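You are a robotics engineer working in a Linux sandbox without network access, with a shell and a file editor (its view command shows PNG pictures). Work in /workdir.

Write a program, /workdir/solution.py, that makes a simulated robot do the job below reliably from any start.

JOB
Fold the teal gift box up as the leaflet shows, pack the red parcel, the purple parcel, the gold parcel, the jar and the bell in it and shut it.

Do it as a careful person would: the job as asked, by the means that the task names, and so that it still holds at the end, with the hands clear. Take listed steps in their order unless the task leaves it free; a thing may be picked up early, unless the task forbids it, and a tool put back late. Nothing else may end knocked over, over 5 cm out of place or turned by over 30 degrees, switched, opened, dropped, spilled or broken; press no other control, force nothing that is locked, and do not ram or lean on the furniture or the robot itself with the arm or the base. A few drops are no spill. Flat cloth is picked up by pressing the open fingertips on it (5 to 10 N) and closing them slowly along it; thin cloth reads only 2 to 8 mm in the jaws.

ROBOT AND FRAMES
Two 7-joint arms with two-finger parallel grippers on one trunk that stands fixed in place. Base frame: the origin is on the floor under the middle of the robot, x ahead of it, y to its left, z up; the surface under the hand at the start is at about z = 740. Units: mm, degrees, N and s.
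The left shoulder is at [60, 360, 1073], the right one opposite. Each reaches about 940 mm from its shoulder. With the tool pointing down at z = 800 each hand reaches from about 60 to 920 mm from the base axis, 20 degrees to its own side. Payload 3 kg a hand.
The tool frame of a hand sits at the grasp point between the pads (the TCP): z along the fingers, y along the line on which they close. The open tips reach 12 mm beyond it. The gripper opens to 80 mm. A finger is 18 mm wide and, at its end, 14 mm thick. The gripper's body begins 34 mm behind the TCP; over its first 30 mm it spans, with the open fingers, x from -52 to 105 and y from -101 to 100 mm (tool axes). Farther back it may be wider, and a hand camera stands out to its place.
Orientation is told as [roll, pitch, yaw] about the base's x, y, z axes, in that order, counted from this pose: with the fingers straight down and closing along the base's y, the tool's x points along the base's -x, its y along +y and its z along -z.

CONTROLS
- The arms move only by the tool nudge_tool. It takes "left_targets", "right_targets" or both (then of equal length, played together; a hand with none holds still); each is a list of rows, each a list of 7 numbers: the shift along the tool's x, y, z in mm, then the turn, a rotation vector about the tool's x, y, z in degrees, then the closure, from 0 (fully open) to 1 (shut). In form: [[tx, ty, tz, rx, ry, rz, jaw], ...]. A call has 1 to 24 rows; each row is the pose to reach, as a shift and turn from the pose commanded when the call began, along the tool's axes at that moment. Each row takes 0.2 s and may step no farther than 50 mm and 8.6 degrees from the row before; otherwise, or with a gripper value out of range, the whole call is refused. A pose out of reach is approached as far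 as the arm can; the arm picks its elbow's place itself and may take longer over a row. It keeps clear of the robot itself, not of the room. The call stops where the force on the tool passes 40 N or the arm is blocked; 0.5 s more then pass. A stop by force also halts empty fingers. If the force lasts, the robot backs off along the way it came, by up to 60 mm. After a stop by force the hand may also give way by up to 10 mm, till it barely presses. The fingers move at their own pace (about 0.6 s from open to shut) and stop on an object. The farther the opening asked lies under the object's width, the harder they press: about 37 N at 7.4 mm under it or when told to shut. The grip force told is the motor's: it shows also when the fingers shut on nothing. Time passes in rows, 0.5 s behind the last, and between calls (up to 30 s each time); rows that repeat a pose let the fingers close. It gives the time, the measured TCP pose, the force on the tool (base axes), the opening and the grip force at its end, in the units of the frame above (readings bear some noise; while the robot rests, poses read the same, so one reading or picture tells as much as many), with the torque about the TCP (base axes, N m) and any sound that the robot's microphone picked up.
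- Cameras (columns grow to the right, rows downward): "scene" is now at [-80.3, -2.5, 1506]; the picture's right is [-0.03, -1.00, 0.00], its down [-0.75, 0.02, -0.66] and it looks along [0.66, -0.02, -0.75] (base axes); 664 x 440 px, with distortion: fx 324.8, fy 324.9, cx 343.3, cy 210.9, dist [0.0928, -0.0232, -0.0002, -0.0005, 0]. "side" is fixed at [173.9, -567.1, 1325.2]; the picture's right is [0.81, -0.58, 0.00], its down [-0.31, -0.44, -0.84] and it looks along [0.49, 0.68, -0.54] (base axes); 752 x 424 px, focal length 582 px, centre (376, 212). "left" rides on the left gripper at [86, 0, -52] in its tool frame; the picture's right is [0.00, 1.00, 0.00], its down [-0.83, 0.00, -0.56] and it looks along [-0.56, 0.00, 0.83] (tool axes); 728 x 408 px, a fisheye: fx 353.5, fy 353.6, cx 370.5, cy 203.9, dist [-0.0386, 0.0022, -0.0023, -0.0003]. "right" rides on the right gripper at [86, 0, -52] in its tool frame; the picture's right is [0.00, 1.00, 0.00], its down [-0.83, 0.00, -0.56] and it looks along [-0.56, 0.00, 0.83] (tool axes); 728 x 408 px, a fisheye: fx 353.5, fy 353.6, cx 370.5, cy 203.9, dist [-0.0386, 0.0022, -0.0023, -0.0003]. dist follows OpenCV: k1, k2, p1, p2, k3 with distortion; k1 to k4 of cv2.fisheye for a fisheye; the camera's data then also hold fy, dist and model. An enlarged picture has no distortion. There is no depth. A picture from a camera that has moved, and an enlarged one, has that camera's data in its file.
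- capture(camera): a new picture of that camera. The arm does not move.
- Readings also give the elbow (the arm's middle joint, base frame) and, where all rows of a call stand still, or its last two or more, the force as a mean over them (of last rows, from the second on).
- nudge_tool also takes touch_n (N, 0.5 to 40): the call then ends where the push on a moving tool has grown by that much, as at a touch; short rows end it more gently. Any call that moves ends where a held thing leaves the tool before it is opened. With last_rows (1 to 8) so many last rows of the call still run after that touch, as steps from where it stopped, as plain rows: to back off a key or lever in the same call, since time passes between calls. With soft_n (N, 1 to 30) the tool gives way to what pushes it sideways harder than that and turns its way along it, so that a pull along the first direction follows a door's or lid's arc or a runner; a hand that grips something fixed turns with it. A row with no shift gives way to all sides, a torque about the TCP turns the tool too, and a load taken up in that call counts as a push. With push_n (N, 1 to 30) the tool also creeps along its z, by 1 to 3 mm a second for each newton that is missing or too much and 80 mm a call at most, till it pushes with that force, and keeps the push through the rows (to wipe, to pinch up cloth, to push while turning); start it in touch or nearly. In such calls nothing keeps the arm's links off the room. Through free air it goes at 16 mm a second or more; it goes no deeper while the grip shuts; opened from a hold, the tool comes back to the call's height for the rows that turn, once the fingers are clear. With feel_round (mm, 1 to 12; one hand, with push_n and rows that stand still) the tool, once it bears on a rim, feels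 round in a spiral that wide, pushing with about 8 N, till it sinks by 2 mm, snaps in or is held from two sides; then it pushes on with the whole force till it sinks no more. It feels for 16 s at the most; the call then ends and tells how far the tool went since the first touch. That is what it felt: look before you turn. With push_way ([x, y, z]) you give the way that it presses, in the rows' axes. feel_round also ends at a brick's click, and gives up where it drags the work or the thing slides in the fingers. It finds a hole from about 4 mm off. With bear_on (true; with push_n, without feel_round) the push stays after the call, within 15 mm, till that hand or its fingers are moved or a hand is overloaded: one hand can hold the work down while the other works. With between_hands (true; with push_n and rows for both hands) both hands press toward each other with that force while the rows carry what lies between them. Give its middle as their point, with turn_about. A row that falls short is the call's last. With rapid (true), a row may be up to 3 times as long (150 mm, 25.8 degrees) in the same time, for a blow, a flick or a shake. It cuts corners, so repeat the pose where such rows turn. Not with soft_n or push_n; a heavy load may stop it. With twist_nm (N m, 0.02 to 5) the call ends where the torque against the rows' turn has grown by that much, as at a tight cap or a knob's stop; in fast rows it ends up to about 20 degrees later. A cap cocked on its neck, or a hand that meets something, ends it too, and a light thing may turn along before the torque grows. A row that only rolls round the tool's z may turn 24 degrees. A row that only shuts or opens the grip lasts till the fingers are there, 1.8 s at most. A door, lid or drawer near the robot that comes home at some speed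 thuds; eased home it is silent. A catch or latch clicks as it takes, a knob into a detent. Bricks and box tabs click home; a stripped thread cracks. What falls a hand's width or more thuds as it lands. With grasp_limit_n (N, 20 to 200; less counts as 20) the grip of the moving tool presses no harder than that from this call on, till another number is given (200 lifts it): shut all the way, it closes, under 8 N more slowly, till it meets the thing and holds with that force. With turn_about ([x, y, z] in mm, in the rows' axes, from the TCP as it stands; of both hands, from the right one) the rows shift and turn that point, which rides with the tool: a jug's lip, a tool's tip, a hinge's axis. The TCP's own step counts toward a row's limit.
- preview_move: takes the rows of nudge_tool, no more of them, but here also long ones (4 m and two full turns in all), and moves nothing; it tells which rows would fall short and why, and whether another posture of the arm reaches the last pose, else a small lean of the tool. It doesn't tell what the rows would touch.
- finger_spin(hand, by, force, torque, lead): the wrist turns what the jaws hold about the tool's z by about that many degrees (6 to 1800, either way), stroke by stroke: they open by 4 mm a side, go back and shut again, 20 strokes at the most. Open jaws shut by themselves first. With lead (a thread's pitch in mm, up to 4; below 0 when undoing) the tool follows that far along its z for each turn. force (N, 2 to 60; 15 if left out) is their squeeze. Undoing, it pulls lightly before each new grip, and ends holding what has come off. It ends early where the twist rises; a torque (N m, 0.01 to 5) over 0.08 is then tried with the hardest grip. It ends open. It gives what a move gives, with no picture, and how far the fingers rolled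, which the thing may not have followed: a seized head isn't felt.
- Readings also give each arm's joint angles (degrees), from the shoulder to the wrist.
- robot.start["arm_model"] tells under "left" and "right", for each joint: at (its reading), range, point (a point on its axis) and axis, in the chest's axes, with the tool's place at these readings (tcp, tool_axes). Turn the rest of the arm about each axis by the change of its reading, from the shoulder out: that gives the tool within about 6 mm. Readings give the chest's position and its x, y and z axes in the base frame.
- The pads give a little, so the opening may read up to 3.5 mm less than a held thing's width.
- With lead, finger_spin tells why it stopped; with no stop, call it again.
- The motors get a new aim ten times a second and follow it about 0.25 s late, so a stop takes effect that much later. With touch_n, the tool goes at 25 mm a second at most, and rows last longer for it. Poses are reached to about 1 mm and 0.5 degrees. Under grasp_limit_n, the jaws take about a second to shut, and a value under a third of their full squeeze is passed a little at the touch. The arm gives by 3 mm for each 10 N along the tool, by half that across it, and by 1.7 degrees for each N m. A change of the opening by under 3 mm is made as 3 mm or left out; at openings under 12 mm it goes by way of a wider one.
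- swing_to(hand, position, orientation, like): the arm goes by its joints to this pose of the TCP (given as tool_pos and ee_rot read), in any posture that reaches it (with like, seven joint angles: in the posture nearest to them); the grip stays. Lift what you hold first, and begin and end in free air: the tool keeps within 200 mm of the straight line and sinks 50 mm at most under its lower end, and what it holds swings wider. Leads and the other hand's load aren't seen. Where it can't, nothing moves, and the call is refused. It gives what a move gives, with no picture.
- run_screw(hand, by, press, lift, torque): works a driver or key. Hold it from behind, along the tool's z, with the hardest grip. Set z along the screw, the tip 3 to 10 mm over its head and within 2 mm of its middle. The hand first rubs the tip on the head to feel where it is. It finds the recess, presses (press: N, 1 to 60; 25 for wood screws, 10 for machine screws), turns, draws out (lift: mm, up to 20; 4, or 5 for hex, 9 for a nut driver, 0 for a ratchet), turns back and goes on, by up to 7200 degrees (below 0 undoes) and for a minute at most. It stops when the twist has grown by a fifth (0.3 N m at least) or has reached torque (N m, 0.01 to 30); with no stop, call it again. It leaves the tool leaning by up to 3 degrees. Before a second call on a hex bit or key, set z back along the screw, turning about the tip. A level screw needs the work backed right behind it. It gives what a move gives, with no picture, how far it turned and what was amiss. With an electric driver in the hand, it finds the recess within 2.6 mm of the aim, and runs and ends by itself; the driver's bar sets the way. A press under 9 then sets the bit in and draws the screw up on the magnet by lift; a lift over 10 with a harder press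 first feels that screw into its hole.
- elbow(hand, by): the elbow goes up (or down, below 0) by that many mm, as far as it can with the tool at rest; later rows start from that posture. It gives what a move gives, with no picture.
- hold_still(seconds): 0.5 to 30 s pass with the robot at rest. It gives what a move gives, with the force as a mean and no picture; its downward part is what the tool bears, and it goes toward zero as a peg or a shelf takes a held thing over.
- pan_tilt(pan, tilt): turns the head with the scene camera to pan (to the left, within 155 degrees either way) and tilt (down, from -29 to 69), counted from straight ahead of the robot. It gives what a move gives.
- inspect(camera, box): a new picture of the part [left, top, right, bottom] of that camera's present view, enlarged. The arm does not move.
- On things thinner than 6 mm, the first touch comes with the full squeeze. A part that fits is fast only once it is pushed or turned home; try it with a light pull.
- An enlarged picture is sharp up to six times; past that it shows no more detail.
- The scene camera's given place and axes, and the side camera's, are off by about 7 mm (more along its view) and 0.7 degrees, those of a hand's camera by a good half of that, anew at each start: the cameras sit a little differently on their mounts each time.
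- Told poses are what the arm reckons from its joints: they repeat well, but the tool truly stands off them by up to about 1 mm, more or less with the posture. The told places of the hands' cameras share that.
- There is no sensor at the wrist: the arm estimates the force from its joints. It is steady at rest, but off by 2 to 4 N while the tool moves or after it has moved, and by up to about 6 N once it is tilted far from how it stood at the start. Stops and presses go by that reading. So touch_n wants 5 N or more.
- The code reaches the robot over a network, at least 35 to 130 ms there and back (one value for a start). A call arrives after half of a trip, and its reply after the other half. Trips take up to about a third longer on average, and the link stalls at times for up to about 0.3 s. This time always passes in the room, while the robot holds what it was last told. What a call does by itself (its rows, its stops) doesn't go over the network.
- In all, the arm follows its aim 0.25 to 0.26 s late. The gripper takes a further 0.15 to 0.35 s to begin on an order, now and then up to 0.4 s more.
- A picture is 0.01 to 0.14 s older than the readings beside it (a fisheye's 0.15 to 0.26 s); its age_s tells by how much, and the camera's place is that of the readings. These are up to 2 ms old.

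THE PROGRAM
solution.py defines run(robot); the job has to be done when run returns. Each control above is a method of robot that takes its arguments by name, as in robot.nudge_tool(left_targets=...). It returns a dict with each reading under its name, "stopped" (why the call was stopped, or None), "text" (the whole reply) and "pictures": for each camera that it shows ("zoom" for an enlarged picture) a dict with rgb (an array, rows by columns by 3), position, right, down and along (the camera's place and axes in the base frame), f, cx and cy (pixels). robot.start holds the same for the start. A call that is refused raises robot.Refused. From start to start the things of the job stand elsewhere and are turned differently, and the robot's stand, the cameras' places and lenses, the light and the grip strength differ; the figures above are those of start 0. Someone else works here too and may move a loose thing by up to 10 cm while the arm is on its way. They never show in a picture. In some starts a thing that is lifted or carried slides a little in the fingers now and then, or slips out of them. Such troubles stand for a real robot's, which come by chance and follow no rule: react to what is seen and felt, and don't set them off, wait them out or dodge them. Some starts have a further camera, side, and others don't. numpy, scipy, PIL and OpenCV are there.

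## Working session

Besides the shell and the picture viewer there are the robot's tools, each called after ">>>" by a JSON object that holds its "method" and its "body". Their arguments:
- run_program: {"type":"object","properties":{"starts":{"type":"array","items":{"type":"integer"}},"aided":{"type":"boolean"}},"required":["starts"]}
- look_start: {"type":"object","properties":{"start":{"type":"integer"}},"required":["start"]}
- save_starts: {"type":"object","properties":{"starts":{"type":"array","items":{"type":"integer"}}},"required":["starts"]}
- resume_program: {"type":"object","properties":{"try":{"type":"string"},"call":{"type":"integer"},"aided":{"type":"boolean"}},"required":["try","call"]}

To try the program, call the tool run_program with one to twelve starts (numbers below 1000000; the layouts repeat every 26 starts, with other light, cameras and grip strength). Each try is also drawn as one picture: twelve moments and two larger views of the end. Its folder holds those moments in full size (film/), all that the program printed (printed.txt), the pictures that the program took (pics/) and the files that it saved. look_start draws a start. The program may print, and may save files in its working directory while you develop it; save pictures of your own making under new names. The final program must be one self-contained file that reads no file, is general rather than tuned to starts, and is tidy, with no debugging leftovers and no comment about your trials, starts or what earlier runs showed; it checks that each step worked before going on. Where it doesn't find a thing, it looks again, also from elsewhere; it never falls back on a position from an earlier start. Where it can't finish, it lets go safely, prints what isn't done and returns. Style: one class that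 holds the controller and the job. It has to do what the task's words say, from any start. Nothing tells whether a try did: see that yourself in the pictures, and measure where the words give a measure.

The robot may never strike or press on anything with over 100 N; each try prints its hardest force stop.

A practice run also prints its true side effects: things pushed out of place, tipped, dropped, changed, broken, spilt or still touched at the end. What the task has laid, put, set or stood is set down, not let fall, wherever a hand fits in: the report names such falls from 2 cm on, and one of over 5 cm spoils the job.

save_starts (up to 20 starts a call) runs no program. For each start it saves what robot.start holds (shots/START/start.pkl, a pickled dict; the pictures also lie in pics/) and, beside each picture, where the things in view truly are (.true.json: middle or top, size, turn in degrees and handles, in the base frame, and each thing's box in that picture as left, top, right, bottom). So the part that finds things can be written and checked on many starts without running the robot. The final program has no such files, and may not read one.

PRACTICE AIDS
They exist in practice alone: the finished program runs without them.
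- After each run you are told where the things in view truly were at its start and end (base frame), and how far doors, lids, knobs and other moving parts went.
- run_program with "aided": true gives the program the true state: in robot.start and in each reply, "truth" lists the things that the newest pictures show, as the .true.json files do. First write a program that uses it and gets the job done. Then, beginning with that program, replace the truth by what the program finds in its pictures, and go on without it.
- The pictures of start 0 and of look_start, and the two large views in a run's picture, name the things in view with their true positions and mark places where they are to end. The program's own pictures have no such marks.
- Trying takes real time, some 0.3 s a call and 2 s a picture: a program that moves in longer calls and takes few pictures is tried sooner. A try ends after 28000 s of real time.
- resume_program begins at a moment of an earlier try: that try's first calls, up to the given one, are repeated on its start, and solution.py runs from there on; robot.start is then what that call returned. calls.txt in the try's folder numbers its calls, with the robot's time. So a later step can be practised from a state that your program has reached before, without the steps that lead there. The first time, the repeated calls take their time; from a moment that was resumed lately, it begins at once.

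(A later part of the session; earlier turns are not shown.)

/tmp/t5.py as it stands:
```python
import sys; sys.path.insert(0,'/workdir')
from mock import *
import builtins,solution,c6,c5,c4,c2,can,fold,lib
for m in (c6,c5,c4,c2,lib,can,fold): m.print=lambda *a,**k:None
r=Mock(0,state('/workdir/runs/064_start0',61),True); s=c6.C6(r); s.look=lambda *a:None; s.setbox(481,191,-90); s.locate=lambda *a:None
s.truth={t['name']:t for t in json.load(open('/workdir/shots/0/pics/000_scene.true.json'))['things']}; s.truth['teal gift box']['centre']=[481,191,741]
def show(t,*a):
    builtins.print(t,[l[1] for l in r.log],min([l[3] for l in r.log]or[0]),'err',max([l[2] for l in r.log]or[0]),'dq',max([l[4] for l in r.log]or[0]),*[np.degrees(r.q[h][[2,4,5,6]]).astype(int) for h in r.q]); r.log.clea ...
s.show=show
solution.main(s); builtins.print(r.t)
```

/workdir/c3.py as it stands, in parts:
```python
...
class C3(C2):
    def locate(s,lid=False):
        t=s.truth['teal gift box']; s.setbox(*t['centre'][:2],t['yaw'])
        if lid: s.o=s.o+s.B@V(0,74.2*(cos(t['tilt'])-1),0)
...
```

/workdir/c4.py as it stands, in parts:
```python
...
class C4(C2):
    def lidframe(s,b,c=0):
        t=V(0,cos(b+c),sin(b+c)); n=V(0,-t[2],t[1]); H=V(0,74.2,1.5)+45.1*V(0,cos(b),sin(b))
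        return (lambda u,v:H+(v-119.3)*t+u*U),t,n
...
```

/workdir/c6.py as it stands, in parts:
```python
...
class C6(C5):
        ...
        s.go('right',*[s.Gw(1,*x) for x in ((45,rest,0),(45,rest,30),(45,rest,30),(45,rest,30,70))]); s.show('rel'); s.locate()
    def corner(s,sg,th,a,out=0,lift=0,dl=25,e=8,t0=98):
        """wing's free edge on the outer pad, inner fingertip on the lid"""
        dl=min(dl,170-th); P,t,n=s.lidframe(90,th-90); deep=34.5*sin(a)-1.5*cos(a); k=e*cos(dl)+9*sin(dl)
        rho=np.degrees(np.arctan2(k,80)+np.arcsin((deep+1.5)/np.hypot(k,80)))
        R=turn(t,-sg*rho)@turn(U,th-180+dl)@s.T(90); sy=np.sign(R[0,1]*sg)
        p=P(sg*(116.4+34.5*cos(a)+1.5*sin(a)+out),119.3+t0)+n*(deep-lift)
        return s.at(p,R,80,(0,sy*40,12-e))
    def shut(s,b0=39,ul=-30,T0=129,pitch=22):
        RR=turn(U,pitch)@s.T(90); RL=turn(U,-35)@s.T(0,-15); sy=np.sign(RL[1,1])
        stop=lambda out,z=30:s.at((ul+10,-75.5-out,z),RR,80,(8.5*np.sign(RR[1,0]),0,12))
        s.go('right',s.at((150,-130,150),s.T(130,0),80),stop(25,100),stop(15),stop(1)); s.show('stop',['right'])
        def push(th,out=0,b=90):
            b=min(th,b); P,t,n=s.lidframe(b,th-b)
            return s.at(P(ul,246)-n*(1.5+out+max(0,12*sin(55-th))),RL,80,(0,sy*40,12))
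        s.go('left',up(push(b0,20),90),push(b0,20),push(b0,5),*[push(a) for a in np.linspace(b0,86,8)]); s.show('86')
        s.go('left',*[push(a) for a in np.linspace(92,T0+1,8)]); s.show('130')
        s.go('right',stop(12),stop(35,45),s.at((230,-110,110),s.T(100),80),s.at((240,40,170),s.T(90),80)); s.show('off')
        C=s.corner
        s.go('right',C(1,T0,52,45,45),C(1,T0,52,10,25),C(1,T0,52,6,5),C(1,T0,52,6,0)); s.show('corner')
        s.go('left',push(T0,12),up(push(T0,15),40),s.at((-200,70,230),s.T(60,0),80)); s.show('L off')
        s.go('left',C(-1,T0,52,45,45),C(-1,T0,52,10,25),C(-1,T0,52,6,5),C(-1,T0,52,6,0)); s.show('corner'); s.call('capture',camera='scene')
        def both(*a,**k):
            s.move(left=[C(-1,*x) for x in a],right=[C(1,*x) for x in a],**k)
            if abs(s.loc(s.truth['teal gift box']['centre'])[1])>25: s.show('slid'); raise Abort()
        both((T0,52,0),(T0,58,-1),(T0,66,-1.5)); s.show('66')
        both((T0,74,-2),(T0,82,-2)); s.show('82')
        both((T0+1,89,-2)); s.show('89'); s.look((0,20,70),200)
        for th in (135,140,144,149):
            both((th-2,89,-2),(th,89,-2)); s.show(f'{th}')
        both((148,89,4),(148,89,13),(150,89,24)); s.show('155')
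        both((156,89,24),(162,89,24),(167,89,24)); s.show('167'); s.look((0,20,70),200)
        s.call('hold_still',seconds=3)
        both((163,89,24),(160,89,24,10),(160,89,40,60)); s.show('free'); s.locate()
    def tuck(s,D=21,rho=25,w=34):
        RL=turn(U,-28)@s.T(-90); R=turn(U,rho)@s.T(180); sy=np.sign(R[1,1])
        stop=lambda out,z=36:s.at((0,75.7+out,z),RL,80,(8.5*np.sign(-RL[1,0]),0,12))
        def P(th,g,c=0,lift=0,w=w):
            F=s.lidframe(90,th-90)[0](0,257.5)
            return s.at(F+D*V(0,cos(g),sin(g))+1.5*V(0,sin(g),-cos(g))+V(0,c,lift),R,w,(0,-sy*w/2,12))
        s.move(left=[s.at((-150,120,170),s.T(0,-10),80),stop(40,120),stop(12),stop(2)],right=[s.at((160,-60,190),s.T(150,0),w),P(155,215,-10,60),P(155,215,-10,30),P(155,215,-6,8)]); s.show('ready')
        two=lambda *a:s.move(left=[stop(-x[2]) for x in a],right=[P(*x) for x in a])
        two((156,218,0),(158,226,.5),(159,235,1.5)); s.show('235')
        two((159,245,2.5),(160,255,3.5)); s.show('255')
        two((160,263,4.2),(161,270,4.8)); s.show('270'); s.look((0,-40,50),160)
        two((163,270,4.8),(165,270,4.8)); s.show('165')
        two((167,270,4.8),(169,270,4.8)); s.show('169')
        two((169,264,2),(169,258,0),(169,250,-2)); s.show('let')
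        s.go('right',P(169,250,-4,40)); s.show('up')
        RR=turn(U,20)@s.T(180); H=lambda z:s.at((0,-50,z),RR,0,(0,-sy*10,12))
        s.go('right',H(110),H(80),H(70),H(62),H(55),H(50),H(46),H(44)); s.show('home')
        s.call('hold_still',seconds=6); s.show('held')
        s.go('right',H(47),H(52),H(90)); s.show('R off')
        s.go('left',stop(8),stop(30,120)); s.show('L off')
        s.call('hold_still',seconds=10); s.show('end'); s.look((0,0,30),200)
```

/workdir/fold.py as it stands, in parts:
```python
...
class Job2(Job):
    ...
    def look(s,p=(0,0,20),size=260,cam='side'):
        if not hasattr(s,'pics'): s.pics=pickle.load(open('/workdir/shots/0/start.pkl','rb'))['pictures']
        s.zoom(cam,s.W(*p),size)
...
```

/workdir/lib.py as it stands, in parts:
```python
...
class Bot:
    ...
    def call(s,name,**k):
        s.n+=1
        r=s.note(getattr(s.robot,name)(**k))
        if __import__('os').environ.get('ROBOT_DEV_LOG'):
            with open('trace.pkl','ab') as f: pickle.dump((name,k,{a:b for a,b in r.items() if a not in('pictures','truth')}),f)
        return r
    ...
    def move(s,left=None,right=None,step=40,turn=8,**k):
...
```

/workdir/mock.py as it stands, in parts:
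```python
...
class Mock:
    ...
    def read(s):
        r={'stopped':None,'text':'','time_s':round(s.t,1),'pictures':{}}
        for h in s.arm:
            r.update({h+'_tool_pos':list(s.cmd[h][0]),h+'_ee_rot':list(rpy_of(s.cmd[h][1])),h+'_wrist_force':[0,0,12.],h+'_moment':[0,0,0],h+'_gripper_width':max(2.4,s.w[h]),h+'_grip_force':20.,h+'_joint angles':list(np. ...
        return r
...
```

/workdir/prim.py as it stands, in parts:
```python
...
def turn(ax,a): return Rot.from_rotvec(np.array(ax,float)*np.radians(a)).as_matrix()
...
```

>>> {"method": "resume_program", "body": {"try": "064_start0", "call": 152, "aided": true}}

```text
start 0: the program ran to its end; ended at 462 s after 37 calls; force stops 0; side effects: none; picture: runs/069_start0/film.png
truly, at the start (base frame, mm): teal gift box middle [568.0, 123.0, 741.0], turned 4.0 degrees; red parcel middle [501.0, -100.0, 757.0], turned 152.0 degrees; teal gift box inside top [568.0, 125.0, 743.0], turned 4.0 degrees; purple parcel middle [614.0, -102.0, 757.0], turned -93.0 degrees; gold parcel middle [708.0, -207.0, 757.0], turned -125.0 degrees; jar middle [551.0, -200.0, 756.0], turned 7.0 degrees; bell middle [725.0, -69.0, 757.0], turned 180.0 degrees; teal gift box right back ear middle [705.0, 229.0, 741.0], turned to 0.0 degrees (shut 90.0, open 0.0); red saddle middle [598.0, -345.0, 760.0], turned -5.0 degrees; teal gift box back wall middle [561.0, 220.0, 741.0], turned to -0.0 degrees (shut 90.0, open 0.0); teal gift box right lid wing middle [688.0, 323.0, 741.0], turned to 0.0 degrees (shut 90.0, open 0.0); teal gift box lid middle [555.0, 311.0, 741.0], turned to 0.0 degrees (shut 90.0, open 0.0); teal gift box right side middle [712.0, 133.0, 741.0], turned to 0.0 degrees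 (shut 90.0, open 0.0); wooden elephant middle [714.0, -452.0, 791.0], turned -86.0 degrees; red wheel with axle middle [598.0, -470.0, 768.0], turned -69.0 degrees; yellow seat middle [503.0, -345.0, 751.0], turned 3.0 degrees
truly, at the end (base frame, mm): teal gift box middle [472.0, 193.0, 741.0], turned -89.0 degrees; red parcel middle [478.0, 271.0, 760.0], turned -179.0 degrees; purple parcel middle [478.0, 221.0, 760.0], turned -179.0 degrees; gold parcel middle [479.0, 121.0, 760.0], turned -179.0 degrees; jar middle [451.0, 171.0, 759.0], turned 9.0 degrees; bell middle [504.0, 172.0, 760.0], turned -179.0 degrees; teal gift box wall top middle [401.0, 192.0, 787.0], turned to 85.8 degrees (shut 90.0, open 0.0); teal gift box lid flap middle [393.0, 192.0, 788.0], turned to 17.9 degrees (shut 90.0, open 0.0); teal gift box lid middle [479.0, 193.0, 790.0], turned to 90.4 degrees (shut 90.0, open 0.0); teal gift box inner wall middle [405.0, 192.0, 765.0], turned to 93.3 degrees (shut 90.0, open 0.0); teal gift box front wall middle [398.0, 192.0, 764.0], turned to 89.4 degrees (shut 90.0, open 0.0); teal gift box back wall middle [547.0, 194.0, 764.0], turned to 86.9 degrees (shut 90.0, open 0.0); teal gift box right front ear middle [403.0, 99.0, 765.0], turned to 89.6 degrees (shut 90.0, open 0.0); teal gift box right lid wing middle [478.0, 75.0, 773.0], turned to 87.3 degrees (shut 90.0, open 0.0); teal gift box right back ear middle [545.0, 98.0, 764.0], turned to 89.3 degrees (shut 90.0, open 0.0); teal gift box left lid wing middle [474.0, 311.0, 773.0], turned to 87.3 degrees (shut 90.0, open 0.0)
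truly, parts that move: teal gift box right back ear turns from 90 (shut) to 0 (open) degrees: 0 at the start, 0 to 90.1 on the way, 89.3 at the end; teal gift box back wall turns from 90 (shut) to 0 (open) degrees: -0 at the start, -0 to 90.6 on the way, 86.9 at the end; teal gift box right lid wing turns from 90 (shut) to 0 (open) degrees: 0 at the start, 0 to 87.8 on the way, 87.3 at the end; teal gift box lid turns from 90 (shut) to 0 (open) degrees: 0 at the start, 0 to 91.6 on the way, 90.4 at the end; teal gift box right side turns from 90 (shut) to 0 (open) degrees: 0 at the start, 0 to 89 on the way, 88.9 at the end; teal gift box left lid wing turns from 90 (shut) to 0 (open) degrees: 51.7 at the start, 51.6 to 99.5 on the way, 87.3 at the end; teal gift box lid flap turns from 90 (shut) to 0 (open) degrees: 59.5 at the start, -0.7 to 66.1 on the way, 17.9 at the end; teal gift box wall top turns from 90 (shut) to 0 (open) degrees: 85.8 at the start, 85.8 to 85.8 on the way, 85.8 at the end
```

```bash
cd /workdir && ./q 260 | sed 's/ j\[[^]]*\]//g' | tail -19
```

```text
#14 140: l [-86.4 -8. 103.8] F[-4.2 0.4 1.6] w80.1 | r [ 88.1 -7.4 104.1] F[ 4.6 2.6 -2.9] w80.1 || LLW=98.7 L=48.1 box[477, 194, 742] y-89.0 t0
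#15 144: l [-86.3 -11.6 98. ] F[-5.1 1. 1.9] w80.1 | r [ 88.1 -11.5 97.9] F[ 2.9 2.1 -3.8] w80.1 || L=52.1 box[476, 194, 742] y-89.0 t0
#16 149: l [-85.7 -15.3 89.6] F[-4.1 -0.4 1.9] w80.1 | r [ 87.3 -14.9 90.6] F[ 2.1 3.1 -2.6] w80.1 || RLW=87.8 LLW=99.5 L=56.8 box[476, 194, 741] y-89.0 t0
#17 155: l [-111.2 -16.3 87.5] F[-0.6 2. -1. ] w80.1 | r [112. -17.2 89.5] F[-3.7 2.5 -0.9] w80.1 || LLW=86.6 RLW=86.5 L=57.7 box[474, 191, 741] y-89.0 t0
#18 167: l [-110.2 -23.4 59. ] F[-0.7 1.4 1. ] w80.1 | r [111.8 -24. 59.7] F[ 0.6 2.4 -0.8] w79.8 || L=75.7 box[473, 191, 741] y-89.0 t0
#21 free: l [-127. -0.9 127.1] F[-0.6 -0.3 -0.5] w80.1 | r [128. -0.8 128.2] F[-0.2 1.7 -3.8] w79.8 || box[473, 191, 741] y-89.0 t0
#23 ready: l [ 0.9 90.6 41.2] F[0.1 0.8 1.3] w80.1 | r [ 0.8 -65.2 121. ] F[ 1.2 -0.6 0.4] w34.4 || box[473, 191, 741] y-89.0 t0
#24 235: l [ 0.6 88.3 42. ] F[-0.1 1.7 2. ] w80.1 | r [ 1.3 -56. 98.6] F[ 0.6 -1. -1.3] w34.4 || box[473, 191, 741] y-89.0 t0
#25 255: l [ 0.2 88.1 42.5] F[-0.9 8.4 0.1] w80.1 | r [ 0.2 -53.3 93.9] F[ 3. -9.9 3.7] w35.3 || BW=89.5 L=77.8 box[472, 192, 741] y-89.0 t0
#26 270: l [-0.2 90. 42.6] F[-1.7 15.4 -0.7] w80.1 | r [ -0.7 -50.1 91. ] F[ 4.1 -15.2 5.5] w36.1 || BW=86.1 LF=66.1 L=82.2 RBE=89.2 LBE=89.3 box[472, 193, 741] y-89.0 t0
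#28 165: l [-0.3 89.7 42.7] F[-2. 14.8 -0.5] w80.1 | r [ -1. -52.6 82.3] F[ 2.9 -11.7 6.7] w35.6 || LF=53.8 L=85.7 RFE=89.6 box[472, 193, 741] y-89.0 t0
#29 169: l [-0.2 89.5 42.7] F[-1.9 14.5 -0.4] w80.1 | r [ -0.8 -53.4 75.2] F[ 3.2 -12.2 9.8] w35.3 || BW=86.8 LF=33.7 L=88.9 box[472, 193, 741] y-89.0 t0
#30 let: l [ 0.9 90.7 41.8] F[-0.9 0.7 2.1] w80.1 | r [ 1. -62.4 72.4] F[1.7 1. 0.9] w34.4 || LF=42.7 L=87.4 box[471, 193, 741] y-89.0 t0
#31 up: l [ 0.8 91.1 41.9] F[-0.5 0.9 2.1] w80.1 | r [ 1.6 -63.3 112.1] F[ 1.6 -0.5 0.1] w34.4 || LF=46.1 box[471, 193, 741] y-89.0 t0
#32 home: l [ 0.9 90.7 42.2] F[-1.5 0.8 1.8] w80.1 | r [ 0.1 -46.1 66.5] F[ 5.2 -7.3 15.6] w0.0 || LF=5.1 L=91.4 box[472, 193, 741] y-89.0 t0
#33 held: l [ 0.9 90.7 42.1] F[-1.5 0.8 1.7] w80.1 | r [ -0.1 -45.8 66. ] F[ 3.9 -6.5 14.5] w0.0 || LF=-0.7 box[472, 193, 741] y-89.0 t0
#34 R off: l [ 0.8 91. 41.9] F[-1.4 0.9 1.8] w80.1 | r [ 0.8 -45.1 104.7] F[ 0.2 1.2 -2. ] w0.0 || LF=17.2 L=90.4 box[472, 193, 741] y-89.0 t0
#35 L off: l [ 0.1 119.3 125.5] F[ 0.5 -0.5 1. ] w80.1 | r [ 0.4 -45.2 105.1] F[ 0.8 0.6 -2. ] w0.0 || RLW=87.3 box[472, 193, 741] y-89.0 t0
#36 end: l [ 0.6 119.3 125.4] F[ 0.9 -0.7 1.3] w80.1 | r [ 0.4 -45.3 105.2] F[ 1. 0.6 -2. ] w0.0 || box[472, 193, 741] y-89.0 t0
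```

```bash
cd /workdir && python3 - <<'EOF'
t=open('c6.py').read()
t=t.replace("both((156,89,24),(162,89,24),(167,89,24)); s.show('167'); s.look((0,20,70),200)\n        s.call('hold_still',seconds=3)\n        both((163,89,24),(160,89,24,10),(160,89,40,60))","both((154,89,24),(158,89,24)); s.show('158')\n        s.call('hold_still',seconds=2)\n        both((156,89,24),(156,89,24,10),(156,89,40,60))")
a=t.index("    def tuck")
t=t[:a]+'''    def tuck(s,D=26,rho=14,w=60,T=157,G=268):
        RL=turn(U,-34)@s.T(-90); R=turn(U,rho)@s.T(180); sy=np.sign(R[1,1])
        stop=lambda out,z=40:s.at((0,75.7+out,z),RL,80,(8.5*np.sign(-RL[1,0]),0,12))
        def P(th,g,c=0,lift=0,w=w):
            F=s.lidframe(90,th-90)[0](0,257.5)
            return s.at(F+D*V(0,cos(g),sin(g))+1.5*V(0,sin(g),-cos(g))+V(0,c,lift),R,w,(0,-sy*w/2,12))
        s.move(left=[s.at((-150,120,170),s.T(0,-10),80),stop(40,120),stop(12),stop(1)],right=[s.at((160,-60,190),s.T(150,0),w),P(T,T+60,-10,70),P(T,T+60,-10,30),P(T,T+60,-8,4)]); s.show('ready')
        two=lambda *a:s.move(left=[stop(-x[2]*.6) for x in a],right=[P(*x) for x in a])
        two((T,T+60,0),(T,226,1),(T,235,2)); s.show('235')
        two((T,245,3),(T+.5,255,4)); s.show('255')
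        two((T+1,262,5),(T+2,G,5.5)); s.show('270'); s.look((0,-40,50),160)
        two((162,G,5.5),(164,G,5.5)); s.show('164')
        two((166,G,5.5),(168,G,5.5)); s.show('168')
        two((168,G-4,2),(168,G-10,0),(168,G-18,-2)); s.show('let')
        s.go('right',P(168,G-18,-4,40)); s.show('up')
        RR=turn(U,20)@s.T(180); H=lambda z:s.at((0,-52,z),RR,0,(0,-sy*10,12))
        s.go('right',H(100),H(80),H(70),H(62),H(55),H(50),H(46),H(43)); s.show('home')
        s.call('hold_still',seconds=4); s.show('held')
        s.go('right',H(47),H(52),H(90)); s.show('R off')
        s.go('left',stop(8),stop(30,120)); s.show('L off')
        s.call('hold_still',seconds=20); s.show('end'); s.look((0,0,30),200)
'''
open('c6.py','w').write(t)
EOF
python3 /tmp/t5.py | tail -14
```

```text
ready [70, 52] (31, 'lj4') err 0 dq 5 [  26   -9   71 -157] [ 25 -43  40  -1]
235 [41] (52, 'lj7') err 0 dq 1 [  26   -9   71 -157] [ 24 -43  39  -2]
255 [29] (52, 'lj7') err 0 dq 1 [  26   -9   71 -157] [ 24 -44  39  -3]
270 [21] (52, 'lj7') err 0 dq 1 [  26   -9   71 -157] [ 23 -44  39  -4]
164 [17] (52, 'lj7') err 0 dq 1 [  26   -9   71 -157] [ 23 -45  38  -2]
168 [14] (52, 'lj7') err 0 dq 0 [  26   -9   71 -157] [ 22 -45  38  -2]
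let [21] (52, 'lj7') err 0 dq 1 [  26   -9   71 -157] [ 22 -46  37   0]
up [43] (59, 'rj2') err 0 dq 2 [  26   -9   71 -157] [ 25 -43  40  -2]
home [38] (57, 'rj2') err 0 dq 6 [  26   -9   71 -157] [ 18 -54  35   7]
held [] 0 err 0 dq 0 [  26   -9   71 -157] [ 18 -54  35   7]
R off [39] (57, 'rj2') err 0 dq 4 [  26   -9   71 -157] [ 21 -50  38   4]
L off [57] (51, 'lj7') err 0 dq 3 [  27   -7   82 -158] [ 21 -50  38   4]
end [] 0 err 0 dq 0 [  27   -7   82 -158] [ 21 -50  38   4]
52.40000000000016
```

>>> {"method": "resume_program", "body": {"try": "064_start0", "call": 152, "aided": true}}

```text
start 0: the program ran to its end; ended at 438 s after 28 calls; force stops 0; side effects: wish box back is still touched; wish box lid is still touched; wish box flap is still touched; picture: runs/070_start0/film.png
truly, at the start (base frame, mm): teal gift box middle [568.0, 123.0, 741.0], turned 4.0 degrees; red parcel middle [501.0, -100.0, 757.0], turned 152.0 degrees; teal gift box inside top [568.0, 125.0, 743.0], turned 4.0 degrees; purple parcel middle [614.0, -102.0, 757.0], turned -93.0 degrees; gold parcel middle [708.0, -207.0, 757.0], turned -125.0 degrees; jar middle [551.0, -200.0, 756.0], turned 7.0 degrees; bell middle [725.0, -69.0, 757.0], turned 180.0 degrees; teal gift box right back ear middle [705.0, 229.0, 741.0], turned to 0.0 degrees (shut 90.0, open 0.0); red saddle middle [598.0, -345.0, 760.0], turned -5.0 degrees; teal gift box back wall middle [561.0, 220.0, 741.0], turned to -0.0 degrees (shut 90.0, open 0.0); teal gift box right lid wing middle [688.0, 323.0, 741.0], turned to 0.0 degrees (shut 90.0, open 0.0); teal gift box lid middle [555.0, 311.0, 741.0], turned to 0.0 degrees (shut 90.0, open 0.0); teal gift box right side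 middle [712.0, 133.0, 741.0], turned to 0.0 degrees (shut 90.0, open 0.0); wooden elephant middle [714.0, -452.0, 791.0], turned -86.0 degrees; red wheel with axle middle [598.0, -470.0, 768.0], turned -69.0 degrees; yellow seat middle [503.0, -345.0, 751.0], turned 3.0 degrees
truly, at the end (base frame, mm): teal gift box middle [472.0, 190.0, 741.0], turned -89.0 degrees; red parcel middle [478.0, 268.0, 760.0], turned -179.0 degrees; purple parcel middle [479.0, 218.0, 760.0], turned -179.0 degrees; gold parcel middle [479.0, 118.0, 760.0], turned -179.0 degrees; jar middle [452.0, 167.0, 759.0], turned 9.0 degrees; bell middle [504.0, 169.0, 760.0], turned -179.0 degrees; teal gift box back wall middle [546.0, 191.0, 764.0], turned to 90.4 degrees (shut 90.0, open 0.0); teal gift box lid flap middle [414.0, 189.0, 804.0], turned to 107.6 degrees (shut 90.0, open 0.0); teal gift box lid middle [479.0, 190.0, 804.0], turned to 74.7 degrees (shut 90.0, open 0.0); teal gift box wall top middle [401.0, 188.0, 787.0], turned to 85.8 degrees (shut 90.0, open 0.0); teal gift box inner wall middle [405.0, 189.0, 765.0], turned to 93.3 degrees (shut 90.0, open 0.0); teal gift box front wall middle [398.0, 188.0, 764.0], turned to 89.4 degrees (shut 90.0, open 0.0); teal gift box right back ear middle [545.0, 94.0, 764.0], turned to 89.8 degrees (shut 90.0, open 0.0); teal gift box left back ear middle [542.0, 287.0, 764.0], turned to 89.8 degrees (shut 90.0, open 0.0); teal gift box right front ear middle [403.0, 95.0, 765.0], turned to 89.6 degrees (shut 90.0, open 0.0); teal gift box right lid wing middle [474.0, 72.0, 789.0], turned to 87.0 degrees (shut 90.0, open 0.0)
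truly, parts that move: teal gift box right back ear turns from 90 (shut) to 0 (open) degrees: 0 at the start, 0 to 90.1 on the way, 89.8 at the end; teal gift box back wall turns from 90 (shut) to 0 (open) degrees: -0 at the start, -0 to 90.6 on the way, 90.4 at the end; teal gift box right lid wing turns from 90 (shut) to 0 (open) degrees: 0 at the start, 0 to 87.3 on the way, 87 at the end; teal gift box lid turns from 90 (shut) to 0 (open) degrees: 0 at the start, 0 to 74.7 on the way, 74.7 at the end; teal gift box right side turns from 90 (shut) to 0 (open) degrees: 0 at the start, 0 to 89 on the way, 88.9 at the end; teal gift box left lid wing turns from 90 (shut) to 0 (open) degrees: 51.7 at the start, 51.6 to 99.9 on the way, 86.7 at the end; teal gift box lid flap turns from 90 (shut) to 0 (open) degrees: 59.5 at the start, 59.3 to 113.6 on the way, 107.6 at the end; teal gift box wall top turns from 90 (shut) to 0 (open) degrees: 85.8 at the start, 85.8 to 85.8 on the way, 85.8 at the end
```

```bash
cd /workdir && ./q 260 | sed 's/ j\[[^]]*\]//g' | tail -25
```

```text
== 070_start0
#1 stop: r [-19.5 -89.2 39.3] F[ 0.1 1.3 -0.7] w79.8 || WT=85.8 FW=89.4 IW=93.3 LS=89.0 RS=89.0 LBE=89.0 LLW=51.7 BW=39.7 LF=59.5 box[481, 192, 741] y-90.0 t0
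#2 86: l [-32.5 61.7 204.1] F[-1.1 0.3 0.6] w80.1 | r [-19.4 -88.5 38.9] F[0.7 0.3 0.2] w79.8 || L=5.8 BW=81.8 box[481, 192, 741] y-90.0 t0
#3 130: l [-32.7 -31.3 176.7] F[-0.6 1.3 4.1] w79.8 | r [-19.5 -88.9 38.9] F[ 1.1 -0.3 0.6] w79.8 || L=39.8 BW=90.6 box[481, 192, 741] y-90.0 t0
#4 off: l [-32.8 -31.4 176.7] F[-0.8 1.9 3.7] w80.1 | r [240.7 40.3 170.8] F[ 1.3 -0. -2.8] w79.8 || L=39.0 RLW=51.5 box[479, 192, 741] y-89.0 t0
#5 corner: l [-32.7 -31.7 176.7] F[-0.5 1.2 3.1] w80.1 | r [111.3 8.3 121.9] F[-1.8 2.8 -1.3] w79.8 || RBE=90.1 box[478, 193, 741] y-89.0 t0
#6 L off: l [-198.9 70.2 229.9] F[ 0.5 -0. 0.5] w80.1 | r [112.3 8.7 122.1] F[-1.1 2.8 -0.4] w79.8 || L=36.8 box[477, 192, 741] y-89.0 t0
#7 corner: l [-110.1 8.1 120.4] F[-2.2 0.8 1.7] w80.1 | r [112.3 8.6 122. ] F[-1.6 2.4 -0.8] w79.8 || LBE=90.1 box[476, 192, 741] y-89.0 t0
#9 66: l [-98.3 5.8 118.9] F[-4.4 -0.8 -1.6] w80.1 | r [100.4 6.6 120. ] F[2.8 2.3 0.4] w80.1 || RLW=63.6 LLW=81.2 L=36.0 box[476, 195, 741] y-89.0 t0
#10 82: l [-90.2 5. 118.4] F[-3.2 -0.2 0.4] w80.1 | r [ 93. 5.6 118.9] F[ 5.6 2.3 -3.5] w80.1 || RLW=74.4 LLW=97.1 box[475, 196, 742] y-89.0 t0
#11 89: l [-87.7 3.7 116.7] F[-6.1 0.6 2.4] w80.1 | r [ 89. 4.8 116.9] F[ 5.7 0.9 -3.7] w80.1 || RLW=83.8 LLW=98.5 L=37.1 box[476, 195, 742] y-89.0 t0
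#13 135: l [-86.3 -2.5 110.2] F[-5.9 2.8 2.1] w80.1 | r [ 88.5 -1.8 110.3] F[ 4.5 2.7 -2.7] w80.1 || RLW=85.7 LLW=99.9 L=42.6 box[476, 194, 742] y-89.0 t0
#14 140: l [-86.6 -7.6 103.4] F[-5.1 0.7 1.9] w80.1 | r [ 87.8 -7.6 104. ] F[ 5.1 2.9 -3. ] w80.1 || L=48.0 box[476, 194, 742] y-89.0 t0
#15 144: l [-86.2 -11.3 98.1] F[-5.4 -0.4 2.9] w80.1 | r [ 87.9 -11. 98.4] F[ 4. 2.3 -4.5] w80.1 || RLW=86.5 L=51.9 box[476, 194, 742] y-89.0 t0
#16 149: l [-85.8 -15.2 89.8] F[-3.7 1. 0.5] w80.1 | r [ 87.5 -15.2 90.5] F[ 2.7 1.4 -0.2] w80.1 || RLW=87.3 L=56.6 box[475, 195, 741] y-89.0 t0
#17 155: l [-111.2 -16. 87.9] F[-0.6 1.5 -1.4] w80.1 | r [112. -16.8 89.7] F[-4.4 2.7 -0.2] w80.1 || LLW=86.6 RLW=86.5 box[473, 189, 741] y-89.0 t0
#18 158: l [-110.2 -20.5 74.7] F[-0.1 1.1 1.7] w80.1 | r [111.9 -20.7 75.8] F[-1. 1.8 -2.2] w80.1 || L=65.7 box[473, 189, 741] y-89.0 t0
#20 free: l [-126.9 5. 132.1] F[-2. -0.2 -0.8] w80.1 | r [128.3 4.3 133.7] F[-2.1 0.4 -4.6] w79.8 || L=64.1 box[473, 189, 741] y-89.0 t0
#22 ready: l [ 0.5 90.5 44. ] F[1.9 0.3 1. ] w80.1 | r [ 0.7 -57.3 109.9] F[ 0.4 1.2 -0.8] w59.9 || box[473, 189, 741] y-89.0 t0
#23 235: l [ 0.7 89.7 44.5] F[1.7 3. 1.9] w80.1 | r [ 0.7 -42. 99.8] F[-0.2 -2.9 1.3] w60.2 || LF=83.9 box[473, 189, 741] y-89.0 t0
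#24 255: l [ 0.3 89.1 44.7] F[1.4 4.3 1.9] w80.1 | r [ 0.9 -32.2 95.5] F[ 0.7 -5.7 1.8] w60.2 || LF=103.2 box[473, 189, 741] y-89.0 t0
#25 270: l [ 0.3 88.7 44.9] F[1.8 4.9 3.1] w80.1 | r [ 0.9 -27.4 91. ] F[ 2.3 -7.3 2.4] w60.2 || LF=113.6 box[473, 189, 741] y-89.0 t0
#27 164: l [ 0.2 88.6 44.8] F[1.8 4.9 2.9] w80.1 | r [ 0.4 -29.9 82.3] F[ 1. -3.7 6.8] w60.8 || LF=110.8 L=66.5 RFE=89.6 box[472, 190, 741] y-89.0 t0
 stopped: stopped in row 2 (right hand): the held thing left the tool
#28 ABORT: l [ 0. 88.7 44.7] F[1.2 1.6 2.7] w80.1 | r [ 0.3 -33.5 72.3] F[ 1.1 -0.2 1.7] w60.5 || LF=107.7 L=74.7 box[472, 190, 741] y-89.0 t0
```

```bash
cd /workdir && python3 - <<'EOF'
t=open('c6.py').read()
t=t.replace("def P(th,g,c=0,lift=0,w=w):","def P(th,g,c=0,lift=0,rho=rho):\n            R=turn(U,rho)@s.T(180)")
t=t.replace("two=lambda *a:s.move(left=[stop(-x[2]*.6) for x in a],right=[P(*x) for x in a])","""def two(*a):
            if s.move(left=[stop(-x[2]*.6) for x in a],right=[P(*x) for x in a],soft=True)['stopped']: two(a[-1])""")
t=t.replace("""two((166,G,5.5),(168,G,5.5)); s.show('168')
        two((168,G-4,2),(168,G-10,0),(168,G-18,-2)); s.show('let')
        s.go('right',P(168,G-18,-4,40))""","""two((166,G,5,0,12),(168,G,4,0,10)); s.show('168')
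        two((168,G,2,0,6),(168,G,0,0,2)); s.show('in')
        two((168,G,-5,1,4),(168,G,-10,4,8)); s.show('let')
        s.go('right',P(168,G,-12,45))""")
t=t.replace("both((T0+1,89,-2)); s.show('89')","both((T0+1,91,-2.5)); s.show('89')").replace("both((th-2,89,-2),(th,89,-2))","both((th-2,91,-2.5),(th,91,-2.5))")
open('c6.py','w').write(t)
EOF
python3 /tmp/t5.py | tail -11
```

```text
164 [17] (52, 'lj7') err 0 dq 1 [  26   -9   71 -157] [ 23 -45  38  -2]
168 [7] (52, 'lj7') err 0 dq 2 [  26   -9   71 -157] [ 25 -41  39  -6]
in [-2] (51, 'rj2') err 0 dq 4 [  26   -9   71 -157] [ 30 -34  44 -14]
let [9] (52, 'lj7') err 0 dq 4 [  26   -9   72 -157] [ 26 -39  40  -7]
up [42] (58, 'rj2') err 0 dq 3 [  26   -9   72 -157] [ 25 -42  40  -2]
home [43] (57, 'rj2') err 0 dq 7 [  26   -9   72 -157] [ 18 -54  35   7]
held [] 0 err 0 dq 0 [  26   -9   72 -157] [ 18 -54  35   7]
R off [44] (57, 'rj2') err 0 dq 4 [  26   -9   72 -157] [ 21 -50  38   4]
L off [57] (51, 'lj7') err 0 dq 3 [  27   -7   82 -158] [ 21 -50  38   4]
end [] 0 err 0 dq 0 [  27   -7   82 -158] [ 21 -50  38   4]
53.200000000000166
```

>>> {"method": "resume_program", "body": {"try": "064_start0", "call": 152, "aided": true}}

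```text
start 0: the program ran to its end; ended at 470 s after 37 calls; force stops 0; side effects: wish box left dust is still touched; picture: runs/071_start0/film.png
truly, at the start (base frame, mm): teal gift box middle [568.0, 123.0, 741.0], turned 4.0 degrees; red parcel middle [501.0, -100.0, 757.0], turned 152.0 degrees; teal gift box inside top [568.0, 125.0, 743.0], turned 4.0 degrees; purple parcel middle [614.0, -102.0, 757.0], turned -93.0 degrees; gold parcel middle [708.0, -207.0, 757.0], turned -125.0 degrees; jar middle [551.0, -200.0, 756.0], turned 7.0 degrees; bell middle [725.0, -69.0, 757.0], turned 180.0 degrees; teal gift box right back ear middle [705.0, 229.0, 741.0], turned to 0.0 degrees (shut 90.0, open 0.0); red saddle middle [598.0, -345.0, 760.0], turned -5.0 degrees; teal gift box back wall middle [561.0, 220.0, 741.0], turned to -0.0 degrees (shut 90.0, open 0.0); teal gift box right lid wing middle [688.0, 323.0, 741.0], turned to 0.0 degrees (shut 90.0, open 0.0); teal gift box lid middle [555.0, 311.0, 741.0], turned to 0.0 degrees (shut 90.0, open 0.0); teal gift box right side middle [712.0, 133.0, 741.0], turned to 0.0 degrees (shut 90.0, open 0.0); wooden elephant middle [714.0, -452.0, 791.0], turned -86.0 degrees; red wheel with axle middle [598.0, -470.0, 768.0], turned -69.0 degrees; yellow seat middle [503.0, -345.0, 751.0], turned 3.0 degrees
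truly, at the end (base frame, mm): teal gift box middle [367.0, 237.0, 734.0], turned -119.0 degrees; red parcel middle [405.0, 299.0, 762.0], turned 152.0 degrees; teal gift box inside top [368.0, 236.0, 736.0], turned -119.0 degrees; purple parcel middle [382.0, 254.0, 757.0], turned 152.0 degrees; gold parcel middle [335.0, 170.0, 746.0], turned 151.0 degrees; jar middle [336.0, 222.0, 746.0], turned -20.0 degrees; bell middle [380.0, 202.0, 757.0], turned 150.0 degrees; teal gift box lid flap middle [550.0, 119.0, 863.0], turned to 71.2 degrees (shut 90.0, open 0.0); teal gift box left lid wing middle [569.0, 261.0, 828.0], turned to 45.8 degrees (shut 90.0, open 0.0); teal gift box back wall middle [449.0, 189.0, 754.0], turned to 2.9 degrees (shut 90.0, open 0.0); teal gift box lid middle [512.0, 147.0, 803.0], turned to 25.1 degrees (shut 90.0, open 0.0); teal gift box right back ear middle [376.0, 117.0, 760.0], turned to 88.5 degrees (shut 90.0, open 0.0); teal gift box left back ear middle [469.0, 285.0, 781.0], turned to 88.9 degrees (shut 90.0, open 0.0); teal gift box right lid wing middle [444.0, 38.0, 801.0], turned to 51.4 degrees (shut 90.0, open 0.0); teal gift box right side middle [303.0, 131.0, 743.0], turned to 89.0 degrees (shut 90.0, open 0.0); teal gift box wall top middle [297.0, 272.0, 765.0], turned to 85.8 degrees (shut 90.0, open 0.0)
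truly, parts that move: teal gift box right back ear turns from 90 (shut) to 0 (open) degrees: 0 at the start, 0 to 90.1 on the way, 88.5 at the end; teal gift box back wall turns from 90 (shut) to 0 (open) degrees: -0 at the start, -0.2 to 90.6 on the way, 2.9 at the end; teal gift box right lid wing turns from 90 (shut) to 0 (open) degrees: 0 at the start, 0 to 89.1 on the way, 51.4 at the end; teal gift box lid turns from 90 (shut) to 0 (open) degrees: 0 at the start, 0 to 65.5 on the way, 25.1 at the end; teal gift box right side turns from 90 (shut) to 0 (open) degrees: 0 at the start, 0 to 89 on the way, 89 at the end; teal gift box left lid wing turns from 90 (shut) to 0 (open) degrees: 51.7 at the start, 45.4 to 103.8 on the way, 45.8 at the end; teal gift box lid flap turns from 90 (shut) to 0 (open) degrees: 59.5 at the start, 59.2 to 121.8 on the way, 71.2 at the end; teal gift box wall top turns from 90 (shut) to 0 (open) degrees: 85.8 at the start, 85.8 to 85.8 on the way, 85.8 at the end
```

```bash
cd /workdir && ./q 260 | sed 's/ j\[[^]]*\]//g' | tail -27
```

```text
#5 corner: l [-32.8 -31.8 176.7] F[-0.1 2.4 2.9] w80.1 | r [112.1 8.4 122.1] F[-1.8 2.8 -1.2] w79.8 || L=39.0 RBE=90.1 box[478, 193, 741] y-89.0 t0
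#6 L off: l [-199. 69.9 229.8] F[0. 0. 0.2] w80.1 | r [112. 8.4 122.3] F[-0.4 2.6 0.2] w79.8 || L=37.1 box[478, 192, 741] y-89.0 t0
#7 corner: l [-110.7 8.2 120.4] F[-0.8 1.1 1.1] w80.1 | r [112. 8.3 122.2] F[-1.2 2.7 -0.6] w80.1 || LBE=90.1 box[477, 192, 741] y-90.0 t0
#9 66: l [-97.3 6.5 119.2] F[-3.7 -1.2 -0.4] w80.1 | r [100.9 7.6 120.4] F[ 1.9 3.1 -0.1] w80.1 || RLW=63.1 LLW=81.8 L=36.2 box[477, 194, 741] y-90.0 t0
#10 82: l [-90.4 5.4 118. ] F[-3.9 -1. 1. ] w80.1 | r [ 92.4 5.1 118.6] F[ 4.2 2.9 -2.6] w80.1 || RLW=74.3 LLW=98.1 box[476, 197, 741] y-89.0 t0
#11 89: l [-85.4 3.6 117.3] F[-5.4 -0.4 2.1] w80.1 | r [ 87.9 4.4 117. ] F[ 6.3 0.7 -3.2] w80.1 || RLW=86.8 LLW=102.0 L=37.8 box[476, 194, 742] y-89.0 t0
#13 135: l [-84.6 -2. 110.6] F[-6.1 2.8 1.4] w80.1 | r [ 87.3 -2.3 109.9] F[ 3.4 2.7 -3.5] w80.1 || RLW=87.5 LLW=103.5 L=43.4 box[476, 194, 742] y-89.0 t0
#14 140: l [-84.9 -7.5 103.8] F[-5.4 1.1 2.3] w80.1 | r [ 86.4 -7.5 103.6] F[ 5. 1.4 -2.9] w80.1 || L=48.6 box[476, 195, 742] y-89.0 t0
#15 144: l [-85.1 -11.4 98.4] F[-4.6 0.7 3.1] w80.1 | r [ 86.3 -11.5 98. ] F[ 4.1 1.8 -3.9] w80.1 || RLW=88.3 L=52.6 box[476, 195, 742] y-89.0 t0
#16 149: l [-84.4 -15.1 89.7] F[-4.6 -0.4 2.8] w80.1 | r [ 85.9 -15.1 90.2] F[ 2.1 2.4 -3.1] w80.1 || RLW=89.1 L=57.0 box[476, 195, 742] y-89.0 t0
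#17 155: l [-110.9 -16.6 87.6] F[-1. 2.7 -0.6] w80.1 | r [112.2 -16.3 89.8] F[-4.3 1.3 0.3] w80.1 || LLW=86.6 RLW=86.5 box[472, 185, 741] y-88.0 t0
#18 158: l [-110.6 -20.4 74.2] F[-0.5 0.2 0.7] w80.1 | r [111.7 -21.1 76.1] F[ 0.3 1.9 -0.8] w79.8 || L=65.5 box[472, 186, 741] y-89.0 t0
#20 free: l [-126.9 4.6 132.5] F[-1.3 0.9 0.2] w80.1 | r [128.8 5.1 134.3] F[-1.5 0.2 -4.2] w79.8 || LLW=59.3 RLW=51.7 LBE=89.3 RBE=89.0 L=47.7 box[471, 185, 741] y-89.0 t0
#22 ready: l [ 2.3 91.4 47. ] F[3.9 3. 6.8] w80.1 | r [ 0.9 -56.9 110.2] F[ 1.5 0.1 -1.1] w59.9 || LF=120.1 L=17.8 LLW=46.8 BW=-0.2 box[341, 258, 761] y-125.0 t9
#23 235: l [ 2.2 90.5 46.8] F[4.4 4.2 7.4] w80.1 | r [ 0.9 -40.8 99.9] F[ 0.4 -0.6 -0.8] w59.9 || box[340, 259, 761] y-126.0 t9
#24 255: l [ 2.4 88.8 47. ] F[4.9 2.7 7.9] w80.1 | r [ 1. -31.5 93.9] F[ 0.5 -2. -0.8] w59.9 || LF=121.2 box[339, 260, 760] y-126.0 t9
#25 270: l [ 2.6 87.8 47.1] F[4.2 2.9 7.4] w80.1 | r [ 1.2 -25.7 89.5] F[ 1.5 -3.2 -0.4] w59.9 || box[339, 260, 760] y-126.0 t9
#27 164: l [ 2.6 87.7 47.1] F[4.2 2.8 7.2] w80.1 | r [ 1.1 -29.4 78.3] F[ 1.7 -0.8 0.3] w59.9 || box[339, 261, 760] y-126.0 t9
#28 168: l [ 2.6 87.8 46.3] F[ 3.4 -0.3 7.5] w80.1 | r [ 0.2 -32.3 67.2] F[1.2 1.9 0.2] w59.9 || box[339, 261, 760] y-126.0 t9
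#29 in: l [ 1.9 89.8 46. ] F[ 1.1 -0.4 5.7] w80.1 | r [ 1.1 -34.2 62.9] F[ 1.4 -0.5 -1.9] w59.9 || box[339, 260, 762] y-126.0 t10
#30 let: l [ 1.5 94.7 45.4] F[-0.8 -2.7 6. ] w80.1 | r [ 0.5 -46. 69.9] F[ 0.9 -1.4 -1.1] w59.9 || L=16.4 box[343, 258, 763] y-125.0 t10
#31 up: l [ 1.6 94.7 45.3] F[-0.5 -1.9 6.1] w80.1 | r [ 1.4 -49.4 114.4] F[ 0.6 -0.7 -0.8] w59.9 || box[343, 258, 763] y-125.0 t10
#32 home: l [ 1.8 94. 46.1] F[-0.6 -3.6 7.9] w80.1 | r [ 1.3 -47.5 59.7] F[ 2.8 -0.7 4. ] w0.0 || L=18.7 box[343, 256, 756] y-125.0 t7
#33 held: l [ 1.7 94.3 46.1] F[-1. -3.1 8. ] w80.1 | r [ 1.2 -47.3 59.6] F[ 2.3 -0.4 3.7] w0.0 || box[344, 256, 756] y-125.0 t7
#34 R off: l [ 1. 95.8 45.9] F[ 0.3 -0.1 5.7] w80.1 | r [ 1.1 -46.9 105.4] F[ 1. -0. -1.5] w0.0 || LF=120.1 L=17.1 box[344, 258, 762] y-125.0 t10
#35 L off: l [ 0.5 119.9 124.8] F[-1.2 0.5 1.7] w80.1 | r [ 1.2 -46.8 104.9] F[ 0.2 0.4 -2. ] w0.0 || LF=71.2 LLW=45.4 BW=4.8 L=25.2 box[368, 236, 735] y-119.0 t11
#36 end: l [ 0.6 119.6 124.5] F[-0.7 -0.3 2.4] w80.1 | r [ 1.3 -47. 105. ] F[ 0.5 0.2 -1.9] w0.0 || BW=2.9 box[367, 237, 735] y-119.0 t13
```

```bash
cd /workdir && python3 - <<'EOF'
t=open('c6.py').read()
t=t.replace("dl=25,e=8,t0=98","dl=25,e=9,t0=98").replace("k=e*cos(dl)+9*sin(dl)","k=e*cos(dl)+9*sin(dl)-3")
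a=t.index("        both((T0,52,0)")
t=t[:a]+'''        both((T0,52,0),(T0,58,-1),(T0,66,-1.5),(T0,74,-2),(T0,82,-2),(T0+1,89,-2)); s.show('89')
        both(*[(th,89,-2) for th in (133,136,139,142,145,148)],(148,89,4),(148,89,13),(150,89,24),(154,89,24),(157,89,24)); s.show('157')
        s.go('right',C(1,156,89,24,10),C(1,156,89,50,60)); s.show('free'); s.locate()
    def tuck(s,D=26,w=50,T=157,G=268,u=25):
        RL=turn(U,-37)@s.T(-90); sy=np.sign(s.T(180)[1,1]); C=s.corner
        stop=lambda out,z=42:s.at((u-10,75.7+out,z),RL,80,(8.5*np.sign(-RL[1,0]),0,12))
        def P(th,g,c=0,lift=0,rho=11):
            F=s.lidframe(90,th-90)[0](u,257.5)
            return s.at(F+D*V(0,cos(g),sin(g))+1.5*V(0,sin(g),-cos(g))+V(0,c,lift),turn(U,rho)@s.T(180,-6),w,(0,-sy*w/2,12))
        s.go('right',s.at((150,-40,190),s.T(150,0),w),P(T,T+60,-8,70,6),P(T,T+60,-8,25,6),P(T,T+60,-7,6,6),P(T,T+60,-6,0,6)); s.show('hold')
        s.go('left',C(-1,156,89,24,10),C(-1,156,89,60,60),s.at((-190,130,150),s.T(0,-10),80),stop(70,90),stop(14),stop(1)); s.show('ready')
        def two(*a):
            if s.move(left=[stop(-x[2]*.6) for x in a],right=[P(*x) for x in a],soft=True)['stopped']: two(a[-1])
        two((T,T+60,0,0,7),(T,226,1,0,8),(T,235,2,0,9)); s.show('235')
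        two((T,245,3,0,10),(T+.5,255,4)); s.show('255')
        two((T+1,262,5),(T+2,G,5)); s.show('270'); s.look((0,-40,50),160)
        two((162,G,5),(164,G,5)); s.show('164')
        two((166,G,4.5),(167.5,G,4)); s.show('168')
        two((167.5,G,0),(167.5,G,-5,1),(167.5,G,-10,4)); s.show('let')
        s.go('right',P(167.5,G,-12,45)); s.show('up')
        RR=turn(U,20)@s.T(180); H=lambda z:s.at((u,-52,z),RR,0,(0,-sy*10,12))
        s.go('right',H(100),H(80),H(70),H(62),H(55),H(50),H(46),H(43)); s.show('home')
        s.call('hold_still',seconds=4); s.show('held')
        s.go('right',H(47),H(52),H(90)); s.show('R off')
        s.go('left',stop(8),stop(30,120)); s.show('L off')
        s.call('hold_still',seconds=20); s.show('end'); s.look((0,0,30),200)
'''
open('c6.py','w').write(t)
EOF
python3 /tmp/t5.py | tail -18
```

```text
89 [39] (37, 'lj4') err 0 dq 2 [11 34 54 -3] [31 30 36 34]
157 [39] (27, 'lj4') err 0 dq 5 [ 14  48  38 -33] [39 32 12 16]
free [93] (47, 'rj6') err 0 dq 4 [ 14  48  38 -33] [40 33 20 17]
hold [44] (46, 'rj4') err 0 dq 5 [ 14  48  38 -33] [ 27 -32  31 -12]
ready [48, 46] (28, 'lj4') err 0 dq 9 [  28   -9   76 -155] [ 27 -32  31 -12]
235 [37] (51, 'lj2') err 0 dq 1 [  28   -9   76 -155] [ 24 -36  29 -10]
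255 [30] (51, 'lj2') err 0 dq 1 [  28   -9   76 -155] [ 22 -38  28  -8]
270 [22] (51, 'lj2') err 0 dq 1 [  28   -9   75 -155] [ 22 -39  28  -8]
164 [19] (51, 'lj2') err 0 dq 1 [  28   -9   75 -155] [ 21 -40  27  -7]
168 [19] (51, 'lj2') err 0 dq 1 [  28   -9   76 -155] [ 20 -40  26  -6]
let [25] (50, 'lj2') err 0 dq 1 [  27   -9   77 -156] [ 20 -41  26  -5]
up [50] (61, 'rj4') err 0 dq 2 [  27   -9   77 -156] [ 24 -37  29  -8]
home [47] (60, 'rj2') err 0 dq 5 [  27   -9   77 -156] [ 13 -52  31   7]
held [] 0 err 0 dq 0 [  27   -9   77 -156] [ 13 -52  31   7]
R off [48] (61, 'rj2') err 0 dq 5 [  27   -9   77 -156] [ 16 -48  34   3]
L off [62] (49, 'lj2') err 0 dq 3 [  29   -8   86 -156] [ 16 -48  34   3]
end [] 0 err 0 dq 0 [  29   -8   86 -156] [ 16 -48  34   3]
52.60000000000014
```

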